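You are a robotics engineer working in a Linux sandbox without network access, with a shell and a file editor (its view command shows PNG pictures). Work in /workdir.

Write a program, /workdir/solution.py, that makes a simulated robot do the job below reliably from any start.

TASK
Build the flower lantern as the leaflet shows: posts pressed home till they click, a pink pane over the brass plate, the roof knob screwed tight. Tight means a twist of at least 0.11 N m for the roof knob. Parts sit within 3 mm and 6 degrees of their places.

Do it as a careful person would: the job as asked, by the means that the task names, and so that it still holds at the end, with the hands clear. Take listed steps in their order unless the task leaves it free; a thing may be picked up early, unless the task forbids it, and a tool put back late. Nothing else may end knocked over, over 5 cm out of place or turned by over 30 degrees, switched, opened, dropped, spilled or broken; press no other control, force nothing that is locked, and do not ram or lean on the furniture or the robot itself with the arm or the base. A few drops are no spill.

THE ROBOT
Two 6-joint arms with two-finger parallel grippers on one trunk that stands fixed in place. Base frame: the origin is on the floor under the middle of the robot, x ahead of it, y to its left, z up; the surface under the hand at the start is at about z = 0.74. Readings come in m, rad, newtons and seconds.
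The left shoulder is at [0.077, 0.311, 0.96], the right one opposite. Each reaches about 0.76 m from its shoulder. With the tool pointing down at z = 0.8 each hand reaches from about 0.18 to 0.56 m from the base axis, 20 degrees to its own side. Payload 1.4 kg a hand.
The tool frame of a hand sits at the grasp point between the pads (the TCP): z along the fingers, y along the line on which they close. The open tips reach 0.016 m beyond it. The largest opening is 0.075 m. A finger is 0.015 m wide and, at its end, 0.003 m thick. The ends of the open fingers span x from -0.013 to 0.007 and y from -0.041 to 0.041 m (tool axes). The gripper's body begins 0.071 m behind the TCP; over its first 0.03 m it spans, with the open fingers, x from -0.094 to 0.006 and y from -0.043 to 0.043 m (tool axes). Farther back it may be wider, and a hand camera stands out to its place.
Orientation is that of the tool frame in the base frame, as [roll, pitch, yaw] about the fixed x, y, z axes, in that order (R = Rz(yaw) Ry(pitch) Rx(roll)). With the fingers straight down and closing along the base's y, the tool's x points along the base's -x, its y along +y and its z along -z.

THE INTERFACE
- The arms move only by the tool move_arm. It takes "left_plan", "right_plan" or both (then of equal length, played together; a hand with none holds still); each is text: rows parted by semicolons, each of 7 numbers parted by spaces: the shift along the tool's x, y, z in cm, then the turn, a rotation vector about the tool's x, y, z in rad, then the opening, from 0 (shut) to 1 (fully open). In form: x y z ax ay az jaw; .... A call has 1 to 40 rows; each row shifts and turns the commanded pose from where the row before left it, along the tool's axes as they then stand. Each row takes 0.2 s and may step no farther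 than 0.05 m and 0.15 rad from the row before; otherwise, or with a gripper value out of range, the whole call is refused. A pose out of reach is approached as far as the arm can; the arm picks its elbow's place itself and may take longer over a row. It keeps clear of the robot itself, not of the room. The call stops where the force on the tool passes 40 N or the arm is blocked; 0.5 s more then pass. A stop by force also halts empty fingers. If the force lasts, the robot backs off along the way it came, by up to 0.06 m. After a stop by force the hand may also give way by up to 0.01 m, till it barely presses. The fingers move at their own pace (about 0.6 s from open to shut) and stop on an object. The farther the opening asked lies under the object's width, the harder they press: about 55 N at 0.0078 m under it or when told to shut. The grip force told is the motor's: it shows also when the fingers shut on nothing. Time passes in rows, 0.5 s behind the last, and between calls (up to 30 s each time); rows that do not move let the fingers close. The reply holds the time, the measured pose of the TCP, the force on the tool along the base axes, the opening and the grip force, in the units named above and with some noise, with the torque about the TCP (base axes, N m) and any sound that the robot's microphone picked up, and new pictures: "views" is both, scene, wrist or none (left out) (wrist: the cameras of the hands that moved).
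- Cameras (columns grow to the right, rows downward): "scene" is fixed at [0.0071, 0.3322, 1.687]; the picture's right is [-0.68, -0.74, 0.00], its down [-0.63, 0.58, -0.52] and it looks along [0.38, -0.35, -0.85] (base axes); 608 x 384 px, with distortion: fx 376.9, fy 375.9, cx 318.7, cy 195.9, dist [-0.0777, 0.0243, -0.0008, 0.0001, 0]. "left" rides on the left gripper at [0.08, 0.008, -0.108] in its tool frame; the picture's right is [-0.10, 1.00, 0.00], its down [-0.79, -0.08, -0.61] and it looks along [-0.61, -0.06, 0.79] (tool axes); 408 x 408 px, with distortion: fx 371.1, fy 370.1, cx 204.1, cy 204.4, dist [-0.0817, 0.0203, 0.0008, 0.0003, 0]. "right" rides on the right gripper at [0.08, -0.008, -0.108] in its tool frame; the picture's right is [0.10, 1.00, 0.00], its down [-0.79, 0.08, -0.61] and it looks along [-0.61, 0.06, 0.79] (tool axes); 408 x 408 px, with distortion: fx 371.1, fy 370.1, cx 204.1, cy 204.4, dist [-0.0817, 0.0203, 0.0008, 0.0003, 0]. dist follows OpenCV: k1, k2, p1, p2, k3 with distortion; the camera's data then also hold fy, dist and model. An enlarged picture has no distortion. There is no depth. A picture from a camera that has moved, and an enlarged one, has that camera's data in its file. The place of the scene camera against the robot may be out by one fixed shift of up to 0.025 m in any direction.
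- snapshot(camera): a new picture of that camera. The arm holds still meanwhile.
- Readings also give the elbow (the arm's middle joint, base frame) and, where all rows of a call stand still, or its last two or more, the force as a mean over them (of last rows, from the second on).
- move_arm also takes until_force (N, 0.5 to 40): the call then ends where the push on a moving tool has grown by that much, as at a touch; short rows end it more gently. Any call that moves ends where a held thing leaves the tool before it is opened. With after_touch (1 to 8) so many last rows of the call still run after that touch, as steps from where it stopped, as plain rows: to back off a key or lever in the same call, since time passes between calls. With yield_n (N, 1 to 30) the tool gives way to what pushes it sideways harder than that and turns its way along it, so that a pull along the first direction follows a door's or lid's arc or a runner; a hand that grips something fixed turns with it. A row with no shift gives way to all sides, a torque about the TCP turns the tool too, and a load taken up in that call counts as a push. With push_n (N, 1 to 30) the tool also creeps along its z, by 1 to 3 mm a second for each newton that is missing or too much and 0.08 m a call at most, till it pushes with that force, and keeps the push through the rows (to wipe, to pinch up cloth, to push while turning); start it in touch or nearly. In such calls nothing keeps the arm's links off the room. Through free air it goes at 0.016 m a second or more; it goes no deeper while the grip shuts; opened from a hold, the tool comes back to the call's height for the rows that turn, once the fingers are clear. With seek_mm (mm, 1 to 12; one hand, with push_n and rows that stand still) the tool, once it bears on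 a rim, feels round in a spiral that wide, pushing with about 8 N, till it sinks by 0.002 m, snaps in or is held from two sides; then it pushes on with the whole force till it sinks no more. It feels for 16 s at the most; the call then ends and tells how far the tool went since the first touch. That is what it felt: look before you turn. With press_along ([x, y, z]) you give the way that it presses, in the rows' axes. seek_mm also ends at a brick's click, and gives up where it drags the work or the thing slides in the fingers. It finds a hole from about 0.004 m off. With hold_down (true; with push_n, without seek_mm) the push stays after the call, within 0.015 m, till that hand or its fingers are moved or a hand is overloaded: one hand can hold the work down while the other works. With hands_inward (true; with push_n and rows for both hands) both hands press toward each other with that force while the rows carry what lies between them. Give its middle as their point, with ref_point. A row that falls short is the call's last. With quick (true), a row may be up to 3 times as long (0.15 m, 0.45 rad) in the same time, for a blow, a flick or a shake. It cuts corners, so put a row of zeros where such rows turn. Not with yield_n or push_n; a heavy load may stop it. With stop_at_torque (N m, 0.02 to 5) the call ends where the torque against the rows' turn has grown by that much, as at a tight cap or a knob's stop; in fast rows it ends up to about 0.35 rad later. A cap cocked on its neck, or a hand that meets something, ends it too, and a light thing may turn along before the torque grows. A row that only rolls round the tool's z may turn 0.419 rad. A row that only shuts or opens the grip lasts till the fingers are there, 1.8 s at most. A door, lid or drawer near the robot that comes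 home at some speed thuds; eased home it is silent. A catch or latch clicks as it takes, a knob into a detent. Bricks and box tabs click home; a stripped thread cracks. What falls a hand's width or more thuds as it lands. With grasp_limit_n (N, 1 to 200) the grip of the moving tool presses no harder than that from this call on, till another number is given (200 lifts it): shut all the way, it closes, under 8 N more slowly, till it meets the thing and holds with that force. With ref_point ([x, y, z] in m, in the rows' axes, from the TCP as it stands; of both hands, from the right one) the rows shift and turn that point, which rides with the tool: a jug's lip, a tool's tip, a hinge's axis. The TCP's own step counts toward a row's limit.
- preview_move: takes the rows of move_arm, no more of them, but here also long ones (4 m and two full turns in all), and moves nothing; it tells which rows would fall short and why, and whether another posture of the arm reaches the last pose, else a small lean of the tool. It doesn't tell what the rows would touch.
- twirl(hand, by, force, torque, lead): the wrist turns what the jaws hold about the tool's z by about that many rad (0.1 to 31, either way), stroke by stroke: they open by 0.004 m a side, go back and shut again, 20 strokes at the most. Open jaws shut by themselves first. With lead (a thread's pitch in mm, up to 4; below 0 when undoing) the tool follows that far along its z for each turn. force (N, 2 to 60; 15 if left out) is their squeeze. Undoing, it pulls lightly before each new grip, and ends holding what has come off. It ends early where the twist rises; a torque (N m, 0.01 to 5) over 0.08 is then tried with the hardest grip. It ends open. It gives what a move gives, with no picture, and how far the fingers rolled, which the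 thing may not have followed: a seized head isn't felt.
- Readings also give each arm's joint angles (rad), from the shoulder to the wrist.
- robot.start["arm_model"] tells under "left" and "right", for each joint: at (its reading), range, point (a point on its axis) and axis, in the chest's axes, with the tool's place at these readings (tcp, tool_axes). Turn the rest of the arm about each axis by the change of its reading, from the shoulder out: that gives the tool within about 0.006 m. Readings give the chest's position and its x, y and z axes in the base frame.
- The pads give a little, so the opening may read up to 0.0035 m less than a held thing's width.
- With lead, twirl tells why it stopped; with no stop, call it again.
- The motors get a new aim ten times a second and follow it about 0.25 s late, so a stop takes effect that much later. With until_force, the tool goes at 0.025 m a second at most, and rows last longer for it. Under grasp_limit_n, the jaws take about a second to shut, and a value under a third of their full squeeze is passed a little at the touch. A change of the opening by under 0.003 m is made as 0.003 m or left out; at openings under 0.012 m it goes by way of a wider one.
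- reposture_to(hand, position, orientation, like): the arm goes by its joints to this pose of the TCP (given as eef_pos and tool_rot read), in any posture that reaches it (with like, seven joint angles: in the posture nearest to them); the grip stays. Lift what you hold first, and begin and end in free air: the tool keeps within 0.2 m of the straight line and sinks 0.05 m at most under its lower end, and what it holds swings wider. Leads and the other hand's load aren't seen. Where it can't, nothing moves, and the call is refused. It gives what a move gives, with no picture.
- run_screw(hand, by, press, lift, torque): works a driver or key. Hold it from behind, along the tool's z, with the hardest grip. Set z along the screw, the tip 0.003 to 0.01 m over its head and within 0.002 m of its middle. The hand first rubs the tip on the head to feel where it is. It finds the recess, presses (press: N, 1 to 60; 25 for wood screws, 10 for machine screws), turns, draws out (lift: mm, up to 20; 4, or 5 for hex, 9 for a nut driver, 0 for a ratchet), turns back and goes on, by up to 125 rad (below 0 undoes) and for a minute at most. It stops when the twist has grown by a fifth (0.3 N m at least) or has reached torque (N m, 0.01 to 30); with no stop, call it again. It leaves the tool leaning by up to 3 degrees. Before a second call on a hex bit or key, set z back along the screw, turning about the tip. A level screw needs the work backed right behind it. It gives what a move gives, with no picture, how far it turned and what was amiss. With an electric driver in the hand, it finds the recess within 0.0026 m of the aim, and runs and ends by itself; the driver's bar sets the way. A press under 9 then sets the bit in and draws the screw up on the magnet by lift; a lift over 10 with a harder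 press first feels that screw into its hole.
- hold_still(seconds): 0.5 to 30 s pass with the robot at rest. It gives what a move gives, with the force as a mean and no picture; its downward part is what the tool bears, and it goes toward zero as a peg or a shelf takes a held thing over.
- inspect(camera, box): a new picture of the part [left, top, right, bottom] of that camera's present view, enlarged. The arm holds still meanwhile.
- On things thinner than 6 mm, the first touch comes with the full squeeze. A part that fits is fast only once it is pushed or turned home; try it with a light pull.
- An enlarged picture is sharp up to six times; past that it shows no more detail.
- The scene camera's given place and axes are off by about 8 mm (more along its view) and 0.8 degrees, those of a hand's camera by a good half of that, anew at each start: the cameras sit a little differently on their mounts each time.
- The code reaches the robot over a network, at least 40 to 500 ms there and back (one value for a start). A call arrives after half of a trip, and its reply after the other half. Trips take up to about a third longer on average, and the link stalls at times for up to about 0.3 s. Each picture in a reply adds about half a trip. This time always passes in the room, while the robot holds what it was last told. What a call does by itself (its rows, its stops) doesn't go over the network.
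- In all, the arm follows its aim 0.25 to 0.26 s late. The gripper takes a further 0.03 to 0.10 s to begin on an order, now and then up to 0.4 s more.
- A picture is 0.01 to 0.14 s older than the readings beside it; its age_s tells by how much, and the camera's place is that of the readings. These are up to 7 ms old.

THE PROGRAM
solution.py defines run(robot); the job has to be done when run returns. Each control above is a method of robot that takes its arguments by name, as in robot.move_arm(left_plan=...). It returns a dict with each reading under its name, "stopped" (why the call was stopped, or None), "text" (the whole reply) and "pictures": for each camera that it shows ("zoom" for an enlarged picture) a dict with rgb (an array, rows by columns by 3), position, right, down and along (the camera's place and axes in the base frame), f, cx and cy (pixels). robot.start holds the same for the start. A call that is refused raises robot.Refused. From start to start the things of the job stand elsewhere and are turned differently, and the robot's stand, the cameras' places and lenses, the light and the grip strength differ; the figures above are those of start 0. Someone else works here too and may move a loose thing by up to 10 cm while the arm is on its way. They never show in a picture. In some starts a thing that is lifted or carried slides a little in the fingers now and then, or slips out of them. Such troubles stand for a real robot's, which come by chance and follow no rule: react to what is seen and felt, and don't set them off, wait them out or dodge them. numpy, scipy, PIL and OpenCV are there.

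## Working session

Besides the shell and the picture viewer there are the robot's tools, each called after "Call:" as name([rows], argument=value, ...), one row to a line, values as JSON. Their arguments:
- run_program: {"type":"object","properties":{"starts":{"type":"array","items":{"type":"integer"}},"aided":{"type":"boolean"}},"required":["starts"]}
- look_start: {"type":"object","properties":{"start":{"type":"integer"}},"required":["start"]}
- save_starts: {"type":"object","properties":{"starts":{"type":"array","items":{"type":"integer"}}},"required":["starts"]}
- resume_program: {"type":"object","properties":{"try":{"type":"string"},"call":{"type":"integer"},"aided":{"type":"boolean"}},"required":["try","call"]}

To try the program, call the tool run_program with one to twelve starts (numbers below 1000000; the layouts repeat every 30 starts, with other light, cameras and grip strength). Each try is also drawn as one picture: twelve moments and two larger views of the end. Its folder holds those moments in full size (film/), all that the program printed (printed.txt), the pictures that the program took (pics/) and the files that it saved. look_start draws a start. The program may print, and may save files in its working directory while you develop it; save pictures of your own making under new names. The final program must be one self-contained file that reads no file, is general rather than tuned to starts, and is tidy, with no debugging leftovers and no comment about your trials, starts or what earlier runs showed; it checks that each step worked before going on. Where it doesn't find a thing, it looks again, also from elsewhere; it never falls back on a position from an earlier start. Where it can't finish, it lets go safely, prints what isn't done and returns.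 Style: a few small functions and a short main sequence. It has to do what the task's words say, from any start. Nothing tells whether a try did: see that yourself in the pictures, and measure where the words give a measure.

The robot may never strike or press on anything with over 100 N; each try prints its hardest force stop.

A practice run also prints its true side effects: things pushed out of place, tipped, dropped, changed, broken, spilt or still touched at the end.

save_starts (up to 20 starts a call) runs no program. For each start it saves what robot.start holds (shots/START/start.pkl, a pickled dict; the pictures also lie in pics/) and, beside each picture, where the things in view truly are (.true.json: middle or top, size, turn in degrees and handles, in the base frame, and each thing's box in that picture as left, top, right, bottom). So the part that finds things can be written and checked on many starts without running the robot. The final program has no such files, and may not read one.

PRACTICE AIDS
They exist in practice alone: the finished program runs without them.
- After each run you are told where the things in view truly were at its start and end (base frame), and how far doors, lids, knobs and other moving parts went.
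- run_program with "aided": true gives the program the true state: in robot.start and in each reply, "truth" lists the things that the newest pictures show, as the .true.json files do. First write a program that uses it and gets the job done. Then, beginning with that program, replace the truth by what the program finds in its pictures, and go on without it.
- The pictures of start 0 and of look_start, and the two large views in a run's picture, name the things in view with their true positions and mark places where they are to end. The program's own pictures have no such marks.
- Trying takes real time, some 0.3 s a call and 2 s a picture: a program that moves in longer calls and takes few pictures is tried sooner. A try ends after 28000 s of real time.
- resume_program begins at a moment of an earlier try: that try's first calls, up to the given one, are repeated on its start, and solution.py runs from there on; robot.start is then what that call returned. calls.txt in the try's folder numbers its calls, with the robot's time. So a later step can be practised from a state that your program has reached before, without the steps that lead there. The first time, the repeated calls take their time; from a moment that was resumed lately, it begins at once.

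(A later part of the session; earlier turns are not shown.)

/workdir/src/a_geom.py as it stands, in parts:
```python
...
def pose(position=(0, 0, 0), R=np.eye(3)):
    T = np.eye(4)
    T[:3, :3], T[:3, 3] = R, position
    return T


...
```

View /workdir/runs/035_start66/film.png

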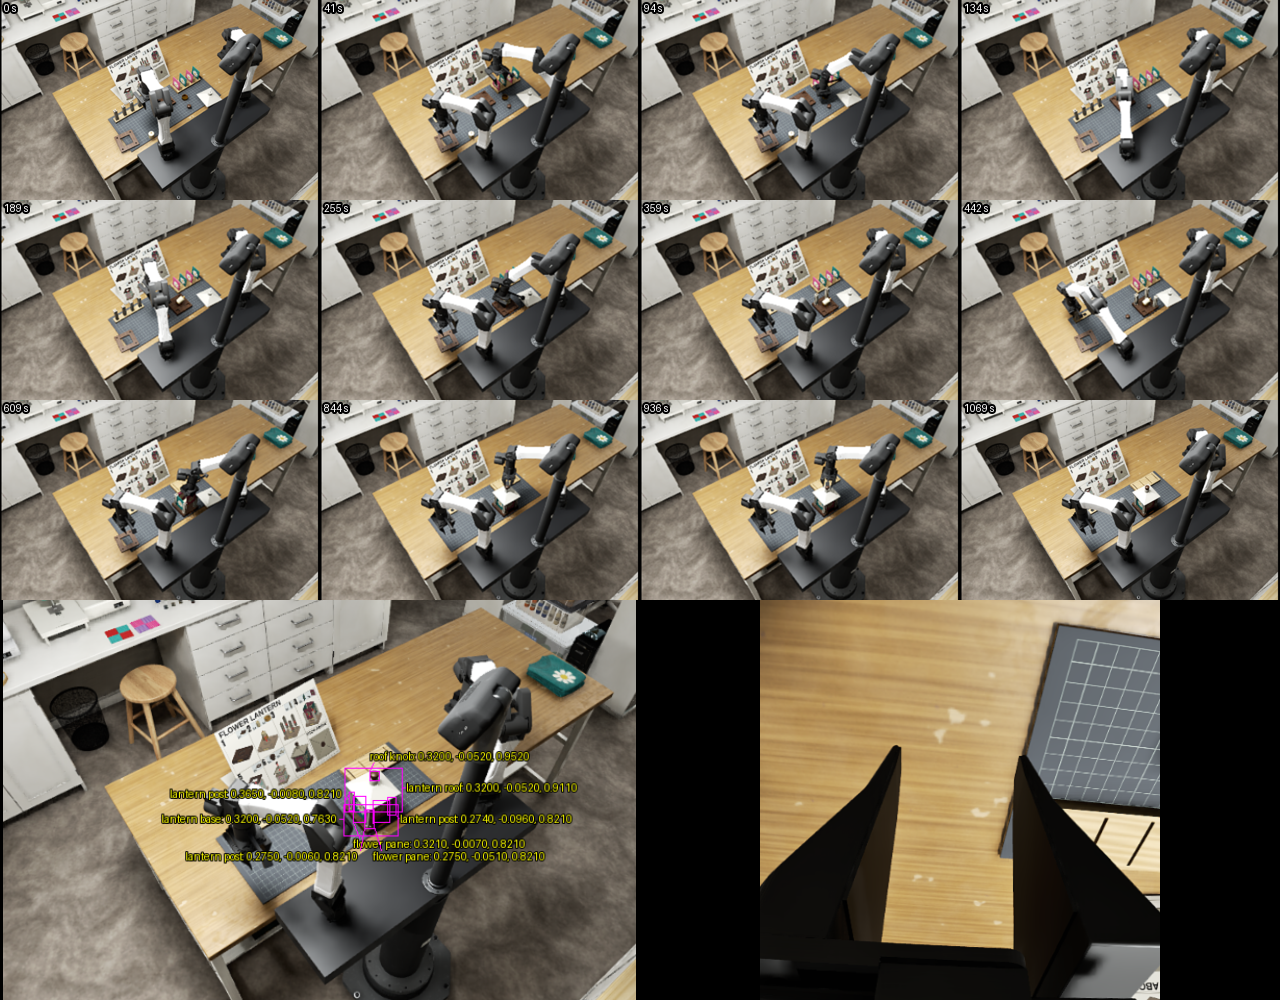

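```bash
cd /workdir/dev; for s in 61 66; do ./lg 035_start$s . 2000 200 | grep '####\|located\|showing\|FIND\|END\|SHIFT\|FINAL\|gap\|rolled\|  c[0-9]\|chose' | cut -c1-150 | awk '/showing/{printf "%s ",$3; next} /chose/{printf "[%s%s%s]",substr($2,1,1),$3=="REST"?"*":"",$3=="REST"?$5:$4; next} /rolled/{printf "%s", $0; next} {print}'; done
```

```text
##### finding the parts c 0 cpu 1 real 0
  located base lead .72 14 on None 0,.1,11.8 lean .1 yaw 0
  located roof lead .34 14 on None -125.1,-241.0,31.2 lean .1 yaw 6.5
  located frame lead .81 14 on None -132.0,198.9,5.3 lean .4 yaw 20.7
  located candle lead .94 14 on None -165.0,-115.8,22.0 lean .2 yaw 0
  located cup lead .46 14 on None 114.0,27.0,8.1 lean 18.8 yaw 0
  located knob lead .73 14 on None -180.1,8.1,13.8 lean .5 yaw 0
.80 .00 .83 .00 .95 .00 .00 .05 ##### cup and candle c 37 cpu 89 real 119
[r50.0]  FINAL cup 1.7,0,0,0,0,0
[r10.0]  FINAL candle .6,-.2,0,0,0,0
##### setting the base near c 102 cpu 95 real 197
[l10.0]  FINAL knob -1.4,-.5,0,0,0,0
[r10.0]  FINAL base 1.4,.2,0,0,0,-.2
##### posts c 136 cpu 100 real 250
[l30.0]  SHIFTED .1,0,-.9,0,0,-.1
  FINAL post 1.9,0,0,0,0,.2
[r15.0]    c174 move_arm {'push_n': 16} heard: snap
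[l20.0]  FINAL post 1.3,0,0,0,0,.3
[r15.0]    c224 move_arm {'push_n': 8} heard: snap
[l20.0]  FINAL post 2.1,.1,0,0,0,-.1
[r15.0]    c273 move_arm {'push_n': 8} heard: snap
[l10.0]  SHIFTED .6,-.2,.2,-.1,-.2,-.1
  FINAL post 1.1,0,0,0,0,.1
[r15.0]    c311 move_arm {'push_n': 12} heard: snap
##### panes c 315 cpu 116 real 499
[r10.0]  FINAL pane -.5,-.5,0,0,0,.1
[r10.0]  SHIFTED 0,-.6,0,-.3,0,-.1
  FINAL pane 1.0,.5,0,0,0,.6
[r10.0]  FINAL pane -.3,-.2,0,0,0,.1
[r10.0]  SHIFTED -1.0,-.1,0,-.1,.8,0
  FINAL pane .7,-.4,0,0,0,-.1
##### frame and roof c 464 cpu 130 real 727
[r10.0]  FINAL frame 0,1.0,0,0,0,.1
[r10.0]  FINAL roof .4,.1,0,0,0,-.2
##### knob c 523 cpu 136 real 802
[l*0][r0]  rolled -196.0 False [.06, -.27, .07] 1.6,.6,6.6  gap 5.5 roof -1.0 base -123.6,-8.5,0,0,0,-.5
  rolled -190.1 False [.08, -.02, .03] -3.6,-1.7,-.3  gap 5.0 roof -1.8 base -123.9,-8.6,0,0,0,-.7
  rolled -190.1 False [.05, -.09, .02] -1.6,-1.8,0  gap 4.5 roof -2.3 base -123.8,-8.8,0,0,0,-.4
  rolled -189.9 False [.15, -.22, .06] .9,-.4,1.4  gap 3.9 roof -2.6 base -123.5,-8.9,0,0,0,0
  rolled -190.3 False [-.01, .12, .03] 4.4,1.3,1.3  gap 3.4 roof -1.8 base -124.4,-9.3,0,0,0,.2
  rolled -190.1 False [.03, -.1, .05] 2.9,1.6,2.7  gap 2.9 roof -2.0 base -124.6,-9.6,0,0,0,.2
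  rolled -189.9 False [-.1, .07, .03] 4.8,3.8,1.2  gap 2.4 roof -2.2 base -124.5,-9.7,0,0,0,.2
  rolled -190.1 False [.03, -.02, .07] -4.6,-1.5,.3  gap 1.8 roof -2.6 base -124.5,-9.9,0,0,0,.6
  rolled -189.9 False [-.12, .16, .02] 5.3,3.0,4.5  gap 1.4 roof -2.6 base -124.6,-9.8,0,0,0,.5
  rolled -189.8 False [-.01, -.04, .05] 4.1,2.3,-.4  gap .8 roof -2.3 base -124.6,-9.8,0,0,0,.3
  rolled -189.4 False [-.02, .02, .02] 4.4,2.8,2.5  gap .3 roof -2.2 base -124.6,-9.8,0,0,0,.2
    c635 move_arm {'stop_at_torque': .14} stopped in row 16 (right hand): the torque grew by the amount asked; the commanded pose is now the measured 
  rolled -190.0 True [-.01, -.03, 0] .8,1.1,1.2  gap .1 roof -1.5 base -124.2,-10.3,0,0,0,.4
    c642 move_arm {'stop_at_torque': .21} stopped in row 8 (right hand): the torque grew by the amount asked; the commanded pose is now the measured o
  rolled -30.0 True [.08, -.1, .04] -.4,-.8,.5  gap 0 roof -3.0 base -124.8,-9.6,0,0,0,.3
END c 649 cpu 147 real 1211
##### finding the parts c 0 cpu 1 real 0
  located base lead .68 14 on None .1,0,11.8 lean .1 yaw 0
  located roof lead .38 14 on None -163.1,-290.0,30.7 lean .1 yaw -6.0
  located frame lead .62 14 on None -114.1,364.2,5.5 lean .6 yaw -7.6
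  located candle lead .82 14 on None -181.1,219.9,22.3 lean .2 yaw 0
  located cup lead .76 14 on None -64.2,-146.8,9.9 lean .8 yaw 0
  located knob lead .77 14 on None -145.4,-119.0,13.8 lean .3 yaw 0
.78 .00 .84 .00 .93 .01 .00 .01 ##### cup and candle c 37 cpu 91 real 123
[r10.0]  FINAL cup -.2,.6,0,0,0,0
[l10.0]  FINAL candle -.5,.7,0,0,0,0
##### setting the base near c 79 cpu 97 real 183
[l10.0]  FINAL knob -.5,.4,0,0,0,0
[r10.0]    c107 move_arm {} stopped in row 9 (right hand): the held thing left the tool; the commanded pose is now the measured one
  FIND base c 107 Lost('the base slipped out of the fingers')
  located base lead .43 14 on None -88.6,-75.9,11.7 lean .2 yaw -.2
[r10.0]  FINAL base 1.9,-.1,-.1,0,0,.2
##### posts c 157 cpu 123 real 306
[l10.0]  FINAL post 1.2,-.1,0,0,0,.2
[r15.0]    c199 move_arm {'push_n': 8} heard: snap
[l10.0]  FINAL post 1.0,.4,0,0,0,.6
[r15.0]    c239 move_arm {'push_n': 16} heard: snap
[l10.0]  SHIFTED .4,-.1,-1.1,0,-.2,0
    c291 move_arm {'push_n': 5} heard: snap
  FINAL post 0,.1,0,0,0,.3
[l10.0]  SHIFTED 1.0,-.1,.5,-.1,-.4,0
  FINAL post 1.4,.1,0,0,0,-.3
[r15.0]    c325 move_arm {'push_n': 8} heard: snap
##### panes c 330 cpu 135 real 538
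[r10.0]  FINAL pane .3,-.3,0,0,0,.1
[r10.0]  FINAL pane .7,.6,0,0,0,.1
[r10.0]  FINAL pane .6,-.4,0,0,0,.2
[r10.0]  FINAL pane .3,.6,0,0,0,-.3
##### frame and roof c 501 cpu 150 real 789
[l10.0]  FINAL frame -2.2,-.6,1.2,-.2,.1,1.3
[r10.0]  FINAL roof -.9,-.4,0,0,0,.2
##### knob c 554 cpu 156 real 853
[l*30.0][r0]  rolled -186.7 False [-.21, .04, .08] 3.4,2.5,6.8  gap 5.6 roof 89.8 base -121.7,-104.5,-.1,0,0,-2.1
  rolled -190.0 False [-.11, .15, .04] 4.7,3.0,3.5  gap 5.2 roof 88.4 base -121.9,-104.1,-.1,0,0,-1.9
  rolled -190.3 False [-.08, .02, .07] 3.6,3.5,.6  gap 4.7 roof 88.2 base -121.8,-103.9,-.1,0,0,-1.9
  rolled -190.2 False [.05, -.06, .03] 4.6,2.5,1.4  gap 4.1 roof 88.3 base -121.7,-103.9,-.1,0,0,-1.9
  rolled -189.5 False [0, .02, .06] 5.4,4.2,1.5  gap 3.6 roof 88.2 base -121.7,-103.9,-.1,0,0,-1.9
  rolled -190.2 False [-.02, .04, .08] 1.3,.9,-.7  gap 3.0 roof 88.6 base -121.4,-104.0,-.1,0,0,-2.3
  rolled -190.0 False [-.13, .17, .05] .5,-.1,.5  gap 2.5 roof 88.5 base -121.7,-104.0,-.1,0,0,-2.0
  rolled -190.1 False [.02, .07, .1] 4.1,1.3,1.2  gap 2.0 roof 88.8 base -122.0,-103.5,-.1,0,0,-2.0
  rolled -190.1 False [.1, -.1, .05] 2.2,.4,2.0  gap 1.5 roof 88.8 base -122.0,-103.6,-.1,0,0,-2.1
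  rolled -189.9 False [-.21, .13, .08] 4.0,3.2,3.2  gap .9 roof 88.8 base -121.9,-103.7,-.1,0,0,-2.1
  rolled -190.1 False [.1, .02, 0] -4.2,-3.1,-3.2  gap .4 roof 88.7 base -121.7,-103.9,-.1,0,0,-2.3
    c669 move_arm {'stop_at_torque': .14} stopped in row 17 (right hand): the torque grew by the amount asked; the commanded pose is now the measured 
  rolled -189.9 True [.06, -.03, .02] 2.1,2.7,1.1  gap .2 roof 89.4 base -121.4,-104.0,-.1,0,0,-2.8
    c675 move_arm {'stop_at_torque': .21} stopped in row 9 (right hand): the torque grew by the amount asked; the commanded pose is now the measured o
  rolled -30.0 True [.06, .04, -.04] 1.8,4.1,2.8  gap .1 roof 88.6 base -121.5,-103.9,-.1,0,0,-2.9
END c 682 cpu 169 real 1282
```

Call:
run_program(starts=[60,62,63,65,100,72,73,74,109,82,87,88], aided=true)

```text
start 60: the program ran to its end; ended at 1195 s after 767 calls; force stops 0; side effects: none; picture: runs/036_start60/film.png
truly, at the start (base frame, m): candle cup middle [0.41, 0.149, 0.758], turned -1.0 degrees; battery candle middle [0.332, -0.229, 0.778], turned -48.0 degrees; flower pane middle [0.536, -0.252, 0.797], turned 0.0 degrees; flower pane middle [0.536, -0.312, 0.797], turned 0.0 degrees; flower pane middle [0.536, -0.432, 0.797], turned 0.0 degrees; flower pane middle [0.536, -0.372, 0.797], turned 0.0 degrees; top frame middle [0.419, 0.28, 0.753], turned 48.0 degrees; lantern roof middle [0.338, -0.39, 0.783], turned -120.0 degrees; lantern post middle [0.553, 0.23, 0.807], turned -90.0 degrees; lantern post middle [0.553, 0.17, 0.807], turned -90.0 degrees; lantern post middle [0.553, 0.11, 0.807], turned -90.0 degrees; lantern post middle [0.553, 0.05, 0.807], turned -90.0 degrees; lantern base middle [0.493, -0.1, 0.763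], turned -90.0 degrees; work board middle [0.448, -0.1, 0.753], turned -90.0 degrees
truly, at the end (base frame, m): battery candle middle [0.37, -0.114, 0.806], turned -35.0 degrees; flower pane middle [0.415, -0.115, 0.821], turned 88.0 degrees; flower pane middle [0.37, -0.069, 0.821], turned -2.0 degrees; flower pane middle [0.368, -0.159, 0.821], turned -2.0 degrees; flower pane middle [0.324, -0.112, 0.821], turned 88.0 degrees; top frame middle [0.37, -0.114, 0.878], turned 88.0 degrees; lantern roof middle [0.37, -0.114, 0.911], turned -94.0 degrees; lantern post middle [0.326, -0.068, 0.821], turned 178.0 degrees; lantern post middle [0.323, -0.158, 0.821], turned 178.0 degrees; lantern post middle [0.416, -0.07, 0.821], turned 177.0 degrees; lantern post middle [0.413, -0.16, 0.821], turned 178.0 degrees; roof knob middle [0.37, -0.114, 0.952], turned -25.0 degrees; lantern base middle [0.369, -0.114, 0.763], turned -92.0 degrees; work board middle [0.448, -0.1, 0.753], turned -90.0 degrees
Looking round, as the cup is not where it was.
The lantern is built.

start 62: the program ran to its end; ended at 872 s after 731 calls; force stops 0; side effects: none; picture: runs/036_start62/film.png
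truly, at the start (base frame, m): candle cup middle [0.462, 0.228, 0.758], turned 154.0 degrees; battery candle middle [0.316, 0.151, 0.778], turned 46.0 degrees; flower pane middle [0.536, -0.052, 0.797], turned 0.0 degrees; flower pane middle [0.536, -0.112, 0.797], turned 0.0 degrees; flower pane middle [0.536, -0.232, 0.797], turned 0.0 degrees; flower pane middle [0.536, -0.172, 0.797], turned 0.0 degrees; top frame middle [0.439, 0.407, 0.753], turned -127.0 degrees; lantern roof middle [0.359, -0.249, 0.783], turned 128.0 degrees; lantern post middle [0.553, 0.43, 0.807], turned -90.0 degrees; lantern post middle [0.553, 0.37, 0.807], turned -90.0 degrees; lantern post middle [0.553, 0.31, 0.807], turned -90.0 degrees; lantern post middle [0.553, 0.25, 0.807], turned -90.0 degrees; roof knob middle [0.281, -0.096, 0.754], turned -101.0 degrees; lantern base middle [0.493, 0.1, 0.763], turned -90.0 degrees; work board middle [0.448, 0.1, 0.753], turned -90.0 degrees
truly, at the end (base frame, m): candle cup middle [0.37, -0.114, 0.782], turned 168.0 degrees; battery candle middle [0.37, -0.115, 0.806], turned 46.0 degrees; flower pane middle [0.415, -0.114, 0.821], turned 90.0 degrees; flower pane middle [0.37, -0.07, 0.821], turned 0.0 degrees; flower pane middle [0.37, -0.16, 0.821], turned 0.0 degrees; flower pane middle [0.325, -0.114, 0.821], turned 90.0 degrees; top frame middle [0.448, 0.038, 0.753], turned 180.0 degrees; lantern roof middle [0.371, 0.249, 0.783], turned -180.0 degrees; lantern post middle [0.324, -0.07, 0.821], turned -180.0 degrees; lantern post middle [0.325, -0.16, 0.821], turned -180.0 degrees; lantern post middle [0.414, -0.07, 0.821], turned 180.0 degrees; lantern post middle [0.415, -0.16, 0.821], turned -179.0 degrees; roof knob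 middle [0.367, 0.04, 0.762], turned -102.0 degrees; lantern base middle [0.37, -0.115, 0.763], turned -90.0 degrees
Stopped, as the frame did not go into its place. Not done: frame and roof, knob.

start 63: the program ran to its end; ended at 163 s after 61 calls; force stops 0; side effects: none; picture: runs/036_start63/film.png
truly, at the start (base frame, m): candle cup middle [0.306, 0.11, 0.758], turned 66.0 degrees; battery candle middle [0.279, 0.191, 0.774], turned 122.0 degrees; flower pane middle [0.536, -0.202, 0.797], turned 0.0 degrees; flower pane middle [0.536, -0.262, 0.797], turned 0.0 degrees; flower pane middle [0.536, -0.382, 0.797], turned 0.0 degrees; flower pane middle [0.536, -0.322, 0.797], turned 0.0 degrees; top frame middle [0.441, 0.197, 0.753], turned -8.0 degrees; lantern roof middle [0.34, -0.39, 0.783], turned 116.0 degrees; lantern post middle [0.553, 0.28, 0.807], turned -90.0 degrees; lantern post middle [0.553, 0.22, 0.807], turned -90.0 degrees; lantern post middle [0.553, 0.16, 0.807], turned -90.0 degrees; lantern post middle [0.553, 0.1, 0.807], turned -90.0 degrees; roof knob middle [0.353, -0.245, 0.762], turned 142.0 degrees; lantern base middle [0.493, -0.05, 0.763], turned -90.0 degrees; work board middle [0.448, -0.05, 0.753], turned -90.0 degrees
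truly, at the end (base frame, m): candle cup middle [0.306, 0.11, 0.758], turned 66.0 degrees; battery candle middle [0.279, 0.191, 0.774], turned 122.0 degrees; flower pane middle [0.536, -0.202, 0.797], turned 0.0 degrees; flower pane middle [0.536, -0.262, 0.797], turned 0.0 degrees; flower pane middle [0.536, -0.382, 0.797], turned 0.0 degrees; flower pane middle [0.536, -0.322, 0.797], turned 0.0 degrees; top frame middle [0.441, 0.197, 0.753], turned -8.0 degrees; lantern roof middle [0.34, -0.39, 0.783], turned 116.0 degrees; lantern post middle [0.553, 0.28, 0.807], turned -90.0 degrees; lantern post middle [0.553, 0.22, 0.807], turned -90.0 degrees; lantern post middle [0.553, 0.16, 0.807], turned -90.0 degrees; lantern post middle [0.553, 0.1, 0.807], turned -90.0 degrees; roof knob middle [0.353, -0.245, 0.762], turned 142.0 degrees
Stopped, as not found: candle. Not done: finding the parts, cup and candle, setting the base near, posts, panes, frame and roof, knob.

start 65: the program ran to its end; ended at 889 s after 607 calls; force stops 1, the hardest at 41 N; side effects: none; picture: runs/036_start65/film.png
truly, at the start (base frame, m): candle cup middle [0.398, 0.126, 0.758], turned -94.0 degrees; battery candle middle [0.34, -0.217, 0.778], turned -84.0 degrees; flower pane middle [0.536, -0.201, 0.797], turned 0.0 degrees; flower pane middle [0.536, -0.261, 0.797], turned 0.0 degrees; flower pane middle [0.536, -0.381, 0.797], turned 0.0 degrees; flower pane middle [0.536, -0.321, 0.797], turned 0.0 degrees; top frame middle [0.378, 0.281, 0.753], turned -37.0 degrees; lantern roof middle [0.363, -0.362, 0.783], turned 100.0 degrees; lantern post middle [0.553, 0.28, 0.807], turned -90.0 degrees; lantern post middle [0.553, 0.22, 0.807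], turned -90.0 degrees; lantern post middle [0.553, 0.16, 0.807], turned -90.0 degrees; lantern post middle [0.553, 0.1, 0.807], turned -90.0 degrees; lantern base middle [0.493, -0.05, 0.763], turned -90.0 degrees; work board middle [0.448, -0.05, 0.753], turned -90.0 degrees
truly, at the end (base frame, m): candle cup middle [0.391, -0.118, 0.782], turned -114.0 degrees; battery candle middle [0.39, -0.118, 0.806], turned -78.0 degrees; flower pane middle [0.436, -0.123, 0.821], turned 84.0 degrees; flower pane middle [0.349, -0.24, 0.797], turned 0.0 degrees; flower pane middle [0.536, -0.381, 0.797], turned 0.0 degrees; flower pane middle [0.536, -0.321, 0.797], turned 0.0 degrees; top frame middle [0.378, 0.281, 0.753], turned -37.0 degrees; lantern roof middle [0.363, -0.362, 0.783], turned 100.0 degrees; lantern post middle [0.352, -0.068, 0.821], turned 173.0 degrees; lantern post middle [0.342, -0.157, 0.821], turned 173.0 degrees; lantern post middle [0.442, -0.078, 0.821], turned 174.0 degrees; lantern post middle [0.431, -0.167, 0.821], turned 174.0 degrees; roof knob middle [0.613, -0.19, 0.754], turned 24.0 degrees; lantern base middle [0.392, -0.117, 0.763], turned -97.0 degrees
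Looking round, as the base is not where it was.
Stopped, as not found: base. Not done: panes, frame and roof, knob.

start 100: the program ran to its end; ended at 1279 s after 787 calls; force stops 5, the hardest at 48 N; side effects: none; picture: runs/036_start100/film.png
truly, at the start (base frame, m): candle cup middle [0.288, -0.077, 0.758], turned -70.0 degrees; flower pane middle [0.486, -0.252, 0.797], turned 0.0 degrees; flower pane middle [0.486, -0.312, 0.797], turned 0.0 degrees; flower pane middle [0.486, -0.432, 0.797], turned 0.0 degrees; flower pane middle [0.486, -0.372, 0.797], turned 0.0 degrees; top frame middle [0.304, 0.139, 0.753], turned 91.0 degrees; lantern roof middle [0.323, -0.273, 0.783], turned 143.0 degrees; lantern post middle [0.503, 0.23, 0.807], turned -90.0 degrees; lantern post middle [0.503, 0.17, 0.807], turned -90.0 degrees; lantern post middle [0.503, 0.11, 0.807], turned -90.0 degrees; lantern post middle [0.503, 0.05, 0.807], turned -90.0 degrees; roof knob middle [0.593, -0.188, 0.754], turned 170.0 degrees
truly, at the end (base frame, m): candle cup middle [0.305, -0.154, 0.782], turned -75.0 degrees; flower pane middle [0.349, -0.144, 0.821], turned 103.0 degrees; flower pane middle [0.425, -0.18, 0.807], turned 0.0 degrees; flower pane middle [0.486, -0.432, 0.797], turned 0.0 degrees; flower pane middle [0.486, -0.372, 0.797], turned 0.0 degrees; top frame middle [0.304, 0.139, 0.753], turned 91.0 degrees; lantern roof middle [0.332, -0.311, 0.783], turned 154.0 degrees; lantern post middle [0.252, -0.119, 0.821], turned -167.0 degrees; lantern post middle [0.271, -0.207, 0.821], turned -167.0 degrees; lantern post middle [0.339, -0.099, 0.821], turned -169.0 degrees; roof knob middle [0.338, -0.41, 0.762], turned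 -75.0 degrees; lantern base middle [0.305, -0.153, 0.763], turned -77.0 degrees; work board middle [0.398, -0.1, 0.753], turned -90.0 degrees
Looking round, as the knob is not where it was put.
Looking round, as the knob was not caught.
Looking round, as the base is not where it was.
Looking round, as the base is not where it was.
Looking round, as the base is not where it was.
Stopped, as not found: base. Not done: panes, frame and roof, knob.

start 72: the program ran to its end; ended at 219 s after 101 calls; force stops 0; side effects: none; picture: runs/036_start72/film.png
truly, at the start (base frame, m): candle cup middle [0.454, 0.024, 0.758], turned 173.0 degrees; battery candle middle [0.392, -0.217, 0.778], turned 35.0 degrees; flower pane middle [0.536, -0.252, 0.797], turned 0.0 degrees; flower pane middle [0.536, -0.312, 0.797], turned 0.0 degrees; flower pane middle [0.536, -0.432, 0.797], turned 0.0 degrees; flower pane middle [0.536, -0.372, 0.797], turned 0.0 degrees; top frame middle [0.369, 0.204, 0.753], turned 146.0 degrees; lantern roof middle [0.379, -0.488, 0.782], turned -176.0 degrees; lantern post middle [0.553, 0.23, 0.807], turned -90.0 degrees; lantern post middle [0.553, 0.17, 0.807], turned -90.0 degrees; lantern post middle [0.553, 0.11, 0.807], turned -90.0 degrees; lantern post middle [0.553, 0.05, 0.807], turned -90.0 degrees; roof knob middle [0.308, -0.018, 0.762], turned 90.0 degrees; lantern base middle [0.493, -0.1, 0.763], turned -90.0 degrees; work board middle [0.448, -0.1, 0.753], turned -90.0 degrees
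truly, at the end (base frame, m): candle cup middle [0.453, -0.02, 0.771], turned 175.0 degrees; battery candle middle [0.392, -0.217, 0.778], turned 35.0 degrees; flower pane middle [0.536, -0.252, 0.797], turned 0.0 degrees; flower pane middle [0.536, -0.312, 0.797], turned 0.0 degrees; flower pane middle [0.536, -0.432, 0.797], turned 0.0 degrees; flower pane middle [0.536, -0.372, 0.797], turned 0.0 degrees; top frame middle [0.369, 0.204, 0.753], turned 146.0 degrees; lantern roof middle [0.379, -0.488, 0.782], turned -176.0 degrees; lantern post middle [0.553, 0.23, 0.807], turned -90.0 degrees; lantern post middle [0.553, 0.17, 0.807], turned -90.0 degrees; lantern post middle [0.553, 0.11, 0.807], turned -90.0 degrees; lantern post middle [0.553, 0.05, 0.807], turned -90.0 degrees; roof knob middle [0.308, -0.018, 0.762], turned 90.0 degrees; work board middle [0.448, -0.1, 0.753], turned -90.0 degrees
Looking round, as the cup slipped out of the fingers.
Stopped, as not found: cup. Not done: cup and candle, setting the base near, posts, panes, frame and roof, knob.

start 73: the program ran to its end; ended at 530 s after 266 calls; force stops 1, the hardest at 40 N; side effects: none; picture: runs/036_start73/film.png
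truly, at the start (base frame, m): candle cup middle [0.279, -0.124, 0.754], turned 175.0 degrees; battery candle middle [0.468, -0.203, 0.778], turned -105.0 degrees; flower pane middle [0.536, -0.252, 0.797], turned 0.0 degrees; flower pane middle [0.536, -0.312, 0.797], turned 0.0 degrees; flower pane middle [0.536, -0.432, 0.797], turned 0.0 degrees; flower pane middle [0.536, -0.372, 0.797], turned 0.0 degrees; top frame middle [0.425, 0.224, 0.753], turned -13.0 degrees; lantern roof middle [0.396, -0.497, 0.781], turned -23.0 degrees; lantern post middle [0.553, 0.23, 0.807], turned -90.0 degrees; lantern post middle [0.553, 0.17, 0.807], turned -90.0 degrees; lantern post middle [0.553, 0.11, 0.807], turned -90.0 degrees; lantern post middle [0.553, 0.05, 0.807], turned -90.0 degrees; roof knob middle [0.302, -0.036, 0.762], turned 49.0 degrees; lantern base middle [0.493, -0.1, 0.763], turned -90.0 degrees; work board middle [0.448, -0.1, 0.753], turned -90.0 degrees
truly, at the end (base frame, m): candle cup middle [0.37, -0.119, 0.782], turned 145.0 degrees; battery candle middle [0.37, -0.119, 0.806], turned -31.0 degrees; flower pane middle [0.536, -0.252, 0.797], turned 0.0 degrees; flower pane middle [0.536, -0.312, 0.797], turned 0.0 degrees; flower pane middle [0.536, -0.432, 0.797], turned 0.0 degrees; flower pane middle [0.536, -0.372, 0.797], turned 0.0 degrees; top frame middle [0.425, 0.224, 0.753], turned -13.0 degrees; lantern roof middle [0.396, -0.498, 0.781], turned -23.0 degrees; lantern post middle [0.553, 0.23, 0.807], turned -90.0 degrees; lantern post middle [0.553, 0.17, 0.807], turned -90.0 degrees; lantern post middle [0.553, 0.11, 0.807], turned -90.0 degrees; lantern post middle [0.414, -0.164, 0.821], turned 180.0 degrees; roof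 knob middle [0.368, -0.319, 0.762], turned 4.0 degrees; lantern base middle [0.369, -0.119, 0.763], turned -90.0 degrees; work board middle [0.448, -0.1, 0.753], turned -90.0 degrees
Looking round, as the post is not where it was.
Stopped, as not found: post. Not done: posts, panes, frame and roof, knob.

start 74: the program ran to its end; ended at 1050 s after 696 calls; force stops 0; side effects: none; picture: runs/036_start74/film.png
truly, at the start (base frame, m): candle cup middle [0.251, 0.096, 0.758], turned 61.0 degrees; battery candle middle [0.44, 0.292, 0.778], turned -75.0 degrees; flower pane middle [0.486, -0.152, 0.797], turned 0.0 degrees; flower pane middle [0.486, -0.212, 0.797], turned 0.0 degrees; flower pane middle [0.486, -0.332, 0.797], turned 0.0 degrees; flower pane middle [0.486, -0.272, 0.797], turned 0.0 degrees; top frame middle [0.305, 0.281, 0.753], turned -146.0 degrees; lantern roof middle [0.286, -0.241, 0.783], turned -100.0 degrees; lantern post middle [0.503, 0.33, 0.807], turned -90.0 degrees; lantern post middle [0.503, 0.27, 0.807], turned -90.0 degrees; lantern post middle [0.503, 0.21, 0.807], turned -90.0 degrees; lantern post middle [0.503, 0.15, 0.807], turned -90.0 degrees; roof knob middle [0.564, -0.395, 0.754], turned -21.0 degrees
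truly, at the end (base frame, m): flower pane middle [0.366, -0.054, 0.821], turned 90.0 degrees; lantern roof middle [0.32, -0.055, 0.911], turned -93.0 degrees; lantern post middle [0.275, -0.01, 0.821], turned 179.0 degrees; lantern post middle [0.365, -0.1, 0.821], turned 179.0 degrees; roof knob middle [0.32, -0.055, 0.952], turned -55.0 degrees; lantern base middle [0.32, -0.055, 0.763], turned -90.0 degrees
The lantern is built.

start 109: the program ran to its end; ended at 916 s after 488 calls; force stops 0; side effects: none; picture: runs/036_start109/film.png
truly, at the start (base frame, m): candle cup middle [0.465, 0.02, 0.758], turned 1.0 degrees; battery candle middle [0.513, 0.324, 0.758], turned -179.0 degrees; flower pane middle [0.536, -0.252, 0.797], turned 0.0 degrees; flower pane middle [0.536, -0.312, 0.797], turned 0.0 degrees; flower pane middle [0.536, -0.432, 0.797], turned 0.0 degrees; flower pane middle [0.536, -0.372, 0.797], turned 0.0 degrees; top frame middle [0.37, 0.263, 0.753], turned 176.0 degrees; lantern roof middle [0.372, -0.416, 0.783], turned -167.0 degrees; lantern post middle [0.553, 0.23, 0.807], turned -90.0 degrees; lantern post middle [0.553, 0.17, 0.807], turned -90.0 degrees; lantern post middle [0.553, 0.11, 0.807], turned -90.0 degrees; lantern post middle [0.553, 0.05, 0.807], turned -90.0 degrees; roof knob middle [0.363, -0.062, 0.762], turned 83.0 degrees; lantern base middle [0.493, -0.1, 0.763], turned -90.0 degrees; work board middle [0.448, -0.1, 0.753], turned -90.0 degrees
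truly, at the end (base frame, m): candle cup middle [0.371, -0.149, 0.782], turned -41.0 degrees; battery candle middle [0.371, -0.148, 0.806], turned 5.0 degrees; flower pane middle [0.416, -0.147, 0.821], turned 90.0 degrees; flower pane middle [0.441, -0.289, 0.75], turned -12.0 degrees; flower pane middle [0.536, -0.432, 0.797], turned 0.0 degrees; flower pane middle [0.536, -0.372, 0.797], turned 0.0 degrees; top frame middle [0.37, 0.263, 0.753], turned 176.0 degrees; lantern roof middle [0.372, -0.416, 0.783], turned -167.0 degrees; lantern post middle [0.325, -0.103, 0.821], turned 180.0 degrees; lantern post middle [0.326, -0.193, 0.821], turned -179.0 degrees; lantern post middle [0.415, -0.103, 0.821], turned -179.0 degrees; lantern post middle [0.416, -0.193, 0.821], turned -179.0 degrees; roof knob middle [0.369, -0.289, 0.762], turned 38.0 degrees; lantern base middle [0.37, -0.148, 0.763], turned -90.0 degrees; work board middle [0.448, -0.1, 0.753], turned -90.0 degrees
Looking round, as the base is not where it was.
Stopped, as not found: base. Not done: panes, frame and roof, knob.
Looking round, as the pane is not where it was put.

start 82: the program ran to its end; ended at 1137 s after 745 calls; force stops 0; side effects: lantern knob on the floor; picture: runs/036_start82/film.png
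truly, at the start (base frame, m): candle cup middle [0.286, 0.102, 0.755], turned 60.0 degrees; battery candle middle [0.404, 0.138, 0.778], turned 54.0 degrees; flower pane middle [0.536, -0.252, 0.797], turned 0.0 degrees; flower pane middle [0.536, -0.312, 0.797], turned 0.0 degrees; flower pane middle [0.536, -0.432, 0.797], turned 0.0 degrees; flower pane middle [0.536, -0.372, 0.797], turned 0.0 degrees; top frame middle [0.367, 0.271, 0.753], turned 1.0 degrees; lantern roof middle [0.341, -0.439, 0.783], turned 98.0 degrees; lantern post middle [0.553, 0.23, 0.807], turned -90.0 degrees; lantern post middle [0.553, 0.17, 0.807], turned -90.0 degrees; lantern post middle [0.553, 0.11, 0.807], turned -90.0 degrees; lantern post middle [0.553, 0.05, 0.807], turned -90.0 degrees; roof knob middle [0.615, -0.153, 0.754], turned 63.0 degrees
truly, at the end (base frame, m): flower pane middle [0.363, -0.121, 0.821], turned 4.0 degrees; flower pane middle [0.37, -0.211, 0.821], turned 3.0 degrees; top frame middle [0.366, -0.166, 0.878], turned 4.0 degrees; lantern roof middle [0.52, -0.195, 0.777], turned 70.0 degrees; lantern post middle [0.318, -0.124, 0.821], turned -177.0 degrees; lantern post middle [0.324, -0.214, 0.821], turned -176.0 degrees; lantern post middle [0.408, -0.118, 0.821], turned -177.0 degrees; lantern post middle [0.414, -0.208, 0.821], turned -86.0 degrees; roof knob middle [0.532, 0.689, 0.014], turned 50.0 degrees; lantern base middle [0.366, -0.166, 0.763], turned -86.0 degrees; work board middle [0.448, -0.1, 0.753], turned -90.0 degrees
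Looking round, as the candle is not where it was.
Looking round, as the knob is not on its stud.
Looking round, as the knob is not where it was.
Stopped, as not found: knob. Not done: knob.

start 87: the program ran to its end; ended at 737 s after 528 calls; force stops 0; side effects: none; picture: runs/036_start87/film.png
truly, at the start (base frame, m): candle cup middle [0.556, -0.117, 0.756], turned -57.0 degrees; battery candle middle [0.378, 0.122, 0.778], turned 176.0 degrees; flower pane middle [0.486, -0.252, 0.797], turned 0.0 degrees; flower pane middle [0.486, -0.312, 0.797], turned 0.0 degrees; flower pane middle [0.486, -0.432, 0.797], turned 0.0 degrees; flower pane middle [0.486, -0.372, 0.797], turned 0.0 degrees; top frame middle [0.393, 0.264, 0.753], turned 110.0 degrees; lantern roof middle [0.318, -0.276, 0.783], turned 29.0 degrees; lantern post middle [0.503, 0.23, 0.807], turned -90.0 degrees; lantern post middle [0.503, 0.17, 0.807], turned -90.0 degrees; lantern post middle [0.503, 0.11, 0.807], turned -90.0 degrees; lantern post middle [0.503, 0.05, 0.807], turned -90.0 degrees; roof knob middle [0.454, -0.212, 0.762], turned -123.0 degrees; work board middle [0.398, -0.1, 0.753], turned -90.0 degrees; lantern base middle [0.443, -0.1, 0.763], turned -90.0 degrees; lantern leaflet middle [0.73, -0.004, 0.873], turned -94.0 degrees
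truly, at the end (base frame, m): battery candle middle [0.319, -0.072, 0.806], turned -93.0 degrees; flower pane middle [0.363, -0.072, 0.821], turned 90.0 degrees; flower pane middle [0.318, -0.028, 0.821], turned 0.0 degrees; flower pane middle [0.319, -0.117, 0.821], turned 0.0 degrees; flower pane middle [0.273, -0.072, 0.821], turned 90.0 degrees; top frame middle [0.319, -0.073, 0.878], turned 90.0 degrees; lantern roof middle [0.319, -0.073, 0.911], turned 0.0 degrees; lantern post middle [0.273, -0.027, 0.821], turned -179.0 degrees; lantern post middle [0.274, -0.118, 0.821], turned -180.0 degrees; lantern post middle [0.363, -0.027, 0.821], turned 180.0 degrees; lantern post middle [0.364, -0.117, 0.821], turned -179.0 degrees; roof knob middle [0.454, -0.212, 0.762], turned -123.0 degrees; work board middle [0.398, -0.1, 0.753], turned -90.0 degrees; lantern base middle [0.319, -0.072, 0.763], turned -90.0 degrees
Stopped, as no arm can bring the knob to its place. Not done: knob.

start 88: the program ran to its end; ended at 463 s after 309 calls; force stops 0; side effects: none; picture: runs/036_start88/film.png
truly, at the start (base frame, m): candle cup middle [0.233, 0.02, 0.755], turned 58.0 degrees; battery candle middle [0.25, 0.151, 0.778], turned -112.0 degrees; flower pane middle [0.486, -0.052, 0.797], turned 0.0 degrees; flower pane middle [0.486, -0.112, 0.797], turned 0.0 degrees; flower pane middle [0.486, -0.232, 0.797], turned 0.0 degrees; flower pane middle [0.486, -0.172, 0.797], turned 0.0 degrees; top frame middle [0.329, 0.455, 0.753], turned 110.0 degrees; lantern roof middle [0.309, -0.225, 0.783], turned 112.0 degrees; lantern post middle [0.503, 0.43, 0.807], turned -90.0 degrees; lantern post middle [0.503, 0.37, 0.807],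 turned -90.0 degrees; lantern post middle [0.503, 0.31, 0.807], turned -90.0 degrees; lantern post middle [0.503, 0.25, 0.807], turned -90.0 degrees; roof knob middle [0.315, -0.088, 0.762], turned 42.0 degrees
truly, at the end (base frame, m): candle cup middle [0.233, 0.02, 0.755], turned 58.0 degrees; battery candle middle [0.25, 0.151, 0.778], turned -112.0 degrees; flower pane middle [0.486, -0.052, 0.797], turned 0.0 degrees; flower pane middle [0.486, -0.112, 0.797], turned 0.0 degrees; flower pane middle [0.486, -0.232, 0.797], turned 0.0 degrees; flower pane middle [0.486, -0.172, 0.797], turned 0.0 degrees; top frame middle [0.329, 0.455, 0.753], turned 110.0 degrees; lantern roof middle [0.309, -0.225, 0.783], turned 112.0 degrees; lantern post middle [0.503, 0.31, 0.807], turned -90.0 degrees; lantern post middle [0.503, 0.25, 0.807], turned -90.0 degrees; roof knob middle [0.315, -0.088, 0.762], turned 42.0 degrees; lantern base middle [0.443, 0.1, 0.763], turned -90.0 degrees
Looking round, as the cup was not caught.
Looking round, as the cup was not caught.
Looking round, as the cup was not caught.
Looking round, as the cup was not caught.
Looking round, as the cup was not caught.
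Looking round, as the cup was not caught.
Stopped, as the cup is not fast in its place. Not done: cup and candle, setting the base near, posts, panes, frame and roof, knob.
```

```bash
cd /workdir/dev; cat > sm <<'EOF'
#!/bin/bash
# sm RUN: short story of a run
/workdir/dev/lg $1 . 5000 220 | grep '####\|located\|FIND\|END\|FINAL\|  c[0-9]\|chose\|Trouble\|NoWay\|Error' | sed 's/; the commanded pose.*//; s/ move_arm//; s/ on None//; s/approached as far as the arm can//' | awk '/chose/{printf "[%s%s%s]",substr($2,1,1),$3=="REST"?"*":"",$3=="REST"?$5:$4; next} /FINAL/{printf " %s;",substr($2,1,4); next} /heard: snap/{printf "(snap)"; next} /####/{printf "\n#%s c%s ",$2,$(NF-4); next} {printf "\n%s",substr($0,1,150)}'; echo
EOF
chmod +x sm; for s in 65 109 73; do echo "=== $s"; ./sm 036_start$s | tail -n +9; done
```

```text
=== 65
#cup c37 [l20.0] cup;[r10.0] cand;
#setting c109 [r10.0] base;
#posts c128 [l40.0] post;[r15.0](snap)[l20.0] post;[r15.0](snap)[l20.0] post;[r15.0](snap)[l10.0](snap) post;
#panes c433 [r10.0] pane;[r10.0]
  FIND base c 531 Lost('the base is not where it was')
  located base lead .01 8 -126.5,-127.0,11.9 lean 1.6 yaw -.2
  located base lead .01 14 50.8,-480.7,4.0 lean .3 yaw -47.7
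<run_path>.Trouble: not found: base[r10.3]
    c568 {} stopped in row 2 (right hand): the force on the tool passed its limit at 41 N (the readings are from after the stop)[r10.0] pane;
END c 607 cpu 198 real 1824
=== 109
#cup c37 [r10.0] cup;[l50.0] cand;
#setting c108 [r10.0] knob;[r10.0] base;
#posts c142 [l30.0] post;[r15.0](snap)[l20.0] post;[r15.0](snap)[l20.0] post;[r15.0](snap)[l10.0] post;[r15.0](snap)
#panes c320 [r10.0] pane;[r10.0]
  FIND base c 402 Lost('the base is not where it was')
  located base lead .12 7 -124.7,-46.6,11.7 lean .3 yaw -1.9
  located base lead .03 11 -124.2,-22.9,12.2 lean 1.9 yaw .1
<run_path>.Trouble: not found: base[r10.2]
  FIND pane c 434 Lost('the pane is not where it was put')
  located pane lead .20 14 161.4,-239.8,41.0 lean 1.1 yaw 8.2
  located pane lead .08 23 177.6,-245.0,41.0 lean 2.4 yaw 5.7
END c 488 cpu 350 real 1902
=== 73
#cup c40 [r10.0] cup;[r10.0] cand;
#setting c105 [r10.0] knob;[r10.0] base;
#posts c143 [l30.0] post;[r15.0](snap)[l10.0]
  FIND post c 213 Lost('the post is not where it was')
    c215 {} stopped in row 5 (left hand): the force on the tool passed its limit at 40 N (the readings are from after the stop)
  located post lead .18 14 -69.6,-346.1,8.2 lean 92.0 yaw -29.0
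  located post lead .02 23 60.0,209.9,55.2 lean .5 yaw 0
<run_path>.Trouble: not found: post
END c 266 cpu 334 real 1333
```

```bash
cd /workdir/dev; ./lg 036_start65 '##### panes' 75 175 | sed 's/ watch / w /; s/ board / b /'
```

```text
##### panes c 433 cpu 151 real 1402
== pane c 433 t 623.0
  chose right  tilt 10.0 -9.6,0,87.0 headings 0,89.5
  n0435 pick r b 114/114  1.2,-.7,.9,.1,.3,.1
  settled pane .89 .1,-1.1,0,1.1,-.1,-.6
  n0442 pick r b 89/89  .2,.9,-.2,-.1,0,-.1 | pane 28/33 -.5,.7,0,-.1,.1,-.3
  picked True .0025 -2.1,.2,-1.7,-.4,-.5,-.3
  n0446 w r b 384/391  .7,-.6,-.3,.3,.1,.2 | base 59/78 -.3,.1,0,0,0,.1 | pane 51/55 0,0,.1,0,0,0
  n0450 w r b 502/516  -.9,-.1,0,0,0,-.1 | base 100/135 .2,0,0,0,0,0 | pane 112/127 0,.2,.1,.1,0,.2
  n0457 w r b 500/508  .4,-.3,-.5,.1,.1,.1 | base 105/137 -.1,.2,0,0,0,0 | pane 112/127 .1,.2,.1,.2,-.1,.1
  n0462 w r b 488/497  .2,-.4,-.3,.1,0,0 | base 106/141 0,0,0,0,0,0 | pane 111/127 0,.2,0,.1,0,.1
  aligned -.1,-.6,100.8,.1,0,0 -3.3,-3.1,-1.3
  pushed 5 -.9,.5,89.8,.2,.2,0 3.5,.8,1.9
  n0466 w r b 363/368  -.3,.1,.1,0,-.1,0 | base 60/87 0,-.1,0,0,0,0 | pane 40/45 0,0,0,0,0,0
  entered -.3,.3,89.8,0,.1,-.1 3.5,.8,1.9
  n0469 w r b 322/326  -.7,.3,.1,0,-.1,-.1 | base 59/95 .1,-.2,0,0,0,0 | pane 31/33 0,0,0,0,0,0
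  n0473 w r b 273/277  .5,-.2,0,.1,0,.1 | base 59/94 -.2,.1,0,0,0,0 | pane 17/18 0,0,0,0,0,0
  n0477 w r b 228/233  -.5,-.1,0,.1,-.1,-.1 | base 47/82 .1,-.1,0,0,0,0 | pane 8/8 0,0,0,0,0,0
  pushed 5 .5,-.5,-.5,0,-.2,0 -4.2,-1.5,5.0
  sunk .5,-.5,-.5,0,-.2,0 -4.2,-1.5,5.0
  n0482 release r b 237/245  -.6,.1,.3,0,0,-.1 | base 56/94 0,0,0,0,0,.1
  settled pane .88 0,.2,.1,0,.2,.3
  FINAL pane .1,-.6,0,0,0,.1
== pane c 483 t 686.5
  chose right  tilt 10.0 -9.6,0,87.0 headings 0,-.4
  n0484 pick r b 82/83  .3,1.3,-.3,-.3,0,-.1
  settled pane .96 -.1,-.9,0,1.3,-.1,-.3
  n0488 pick r b 79/80  -.1,.4,-.3,-.1,0,0 | pane 30/33 -.1,-.1,0,-.2,.1,-.2
  picked True .0025 -.6,.2,-.8,-.4,-.2,-.1
  n0492 w r b 342/356  .5,0,-.5,.1,0,-.1 | base 36/50 0,.1,0,0,0,-.1 | pane 49/54 0,0,0,0,0,-.1
  n0501 w r b 409/430  .6,.2,.2,.1,.1,0 | base 76/97 -.1,.1,0,0,0,-.1 | pane 97/118 0,.3,-.1,.1,0,.2
  n0509 w r b 407/426  -.1,-.9,-.3,.1,0,.1 | base 76/94 .1,.1,0,0,0,0 | pane 104/124 0,.3,0,.2,0,.1
  n0516 w r b 415/429  -.1,0,-.2,0,-.1,0 | base 74/97 0,-.2,0,0,0,0 | pane 105/124 0,.2,0,.1,0,.1
  aligned .2,.3,101.1,.1,-.1,-.1 -4.0,-3.4,-2.1
  pushed 5 .7,.4,92.0,.1,-.1,0 -2.0,-2.7,-.7
  n0520 w r b 329/335  .5,-.2,.2,.1,.1,-.1 | base 35/57 .1,-.1,0,0,0,0 | pane 43/46 0,0,0,0,0,0
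  entered -.2,-.1,91.8,-.1,0,-.1 -2.0,-2.7,-.7
  n0524 w r b 284/289  .4,.1,-.4,0,.1,-.1 | base 39/72 .1,0,0,0,0,0 | pane 32/35 0,0,0,0,0,0
  n0528 w r b 234/243  .5,.3,-.1,.1,.1,-.1 | base 29/76 -.1,.1,0,0,0,.1 | pane 18/21 0,0,0,0,0,0
  n0531 w r b 199/203  -.3,-.4,-.1,.1,0,.1 | base 18/60 .2,.1,0,0,0,-.1 | pane 6/9 0,0,0,0,0,0
  FIND base c 531 Lost('the base is not where it was')
  n0533 look_round l b 343/351  .5,-.2,-.2,0,0,.1
  n0535 look_round l b 276/278  -.6,0,-.4,.1,-.2,-.1
  n0537 look_round l b 234/246  -.2,-.3,.2,.2,0,0
  n0539 look_round l b 376/388  -.6,-.1,-.1,0,-.1,.1
  n0541 look_round l b 420/429  -.7,.6,-.2,0,-.1,0
  n0543 look_round l b 454/460  -.2,.5,-.1,-.1,-.1,.1
  n0545 look_round l b 312/326  -.1,.7,.4,-.1,0,-.1
  n0547 look_round l b 284/305  .6,.5,.7,-.1,.2,.1
  located base lead .01 8 on None -126.5,-127.0,11.9 lean 1.6 yaw -.2
  n0549 look_round l b 169/179  0,.4,-.1,-.1,0,0
  n0551 look_round l b 272/275  .2,-.2,.3,0,0,0
  n0553 look_round l b 210/223  -.8,-.2,0,.2,-.3,-.1
  n0555 look_round l b 354/366  -.2,-.1,.1,.1,0,.1
  n0557 look_round l b 430/451  -1.4,.6,-.2,-.1,-.2,-.1
  n0559 look_round l b 168/181  0,.7,0,-.1,0,-.1
  located base lead .01 14 on None 50.8,-480.7,4.0 lean .3 yaw -47.7
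Traceback (most recent call last):
<run_path>.Lost: the base is not where it was

During handling of the above exception, another exception occurred:

Traceback (most recent call last):
<run_path>.Trouble: not found: base

== pane c 560 t 799.6
  chose right  tilt 10.3 -9.2,.4,87.8 headings .6,.3
  n0563 w r b 0/0 ADRIFT 0,0,0,0,0,0 | base 0/0 0,0,0,0,0,0 | pane 44/54 -.1,0,0,0,.1,0
    c568 move_arm {} stopped in row 2 (right hand): the force on the tool passed its limit at 41 N (the readings are from after the stop); the commanded pose is now the measur
  pushed 5 3.5,27.6,7.2,6.0,-.4,0 -5.7,-3.9,6.3
  pushed 5 3.6,28.0,7.3,6.0,-.4,0 -2.7,-4.9,6.4
  pushed 5 3.6,28.0,7.2,6.0,-.4,0 -2.5,-5.0,6.9
```

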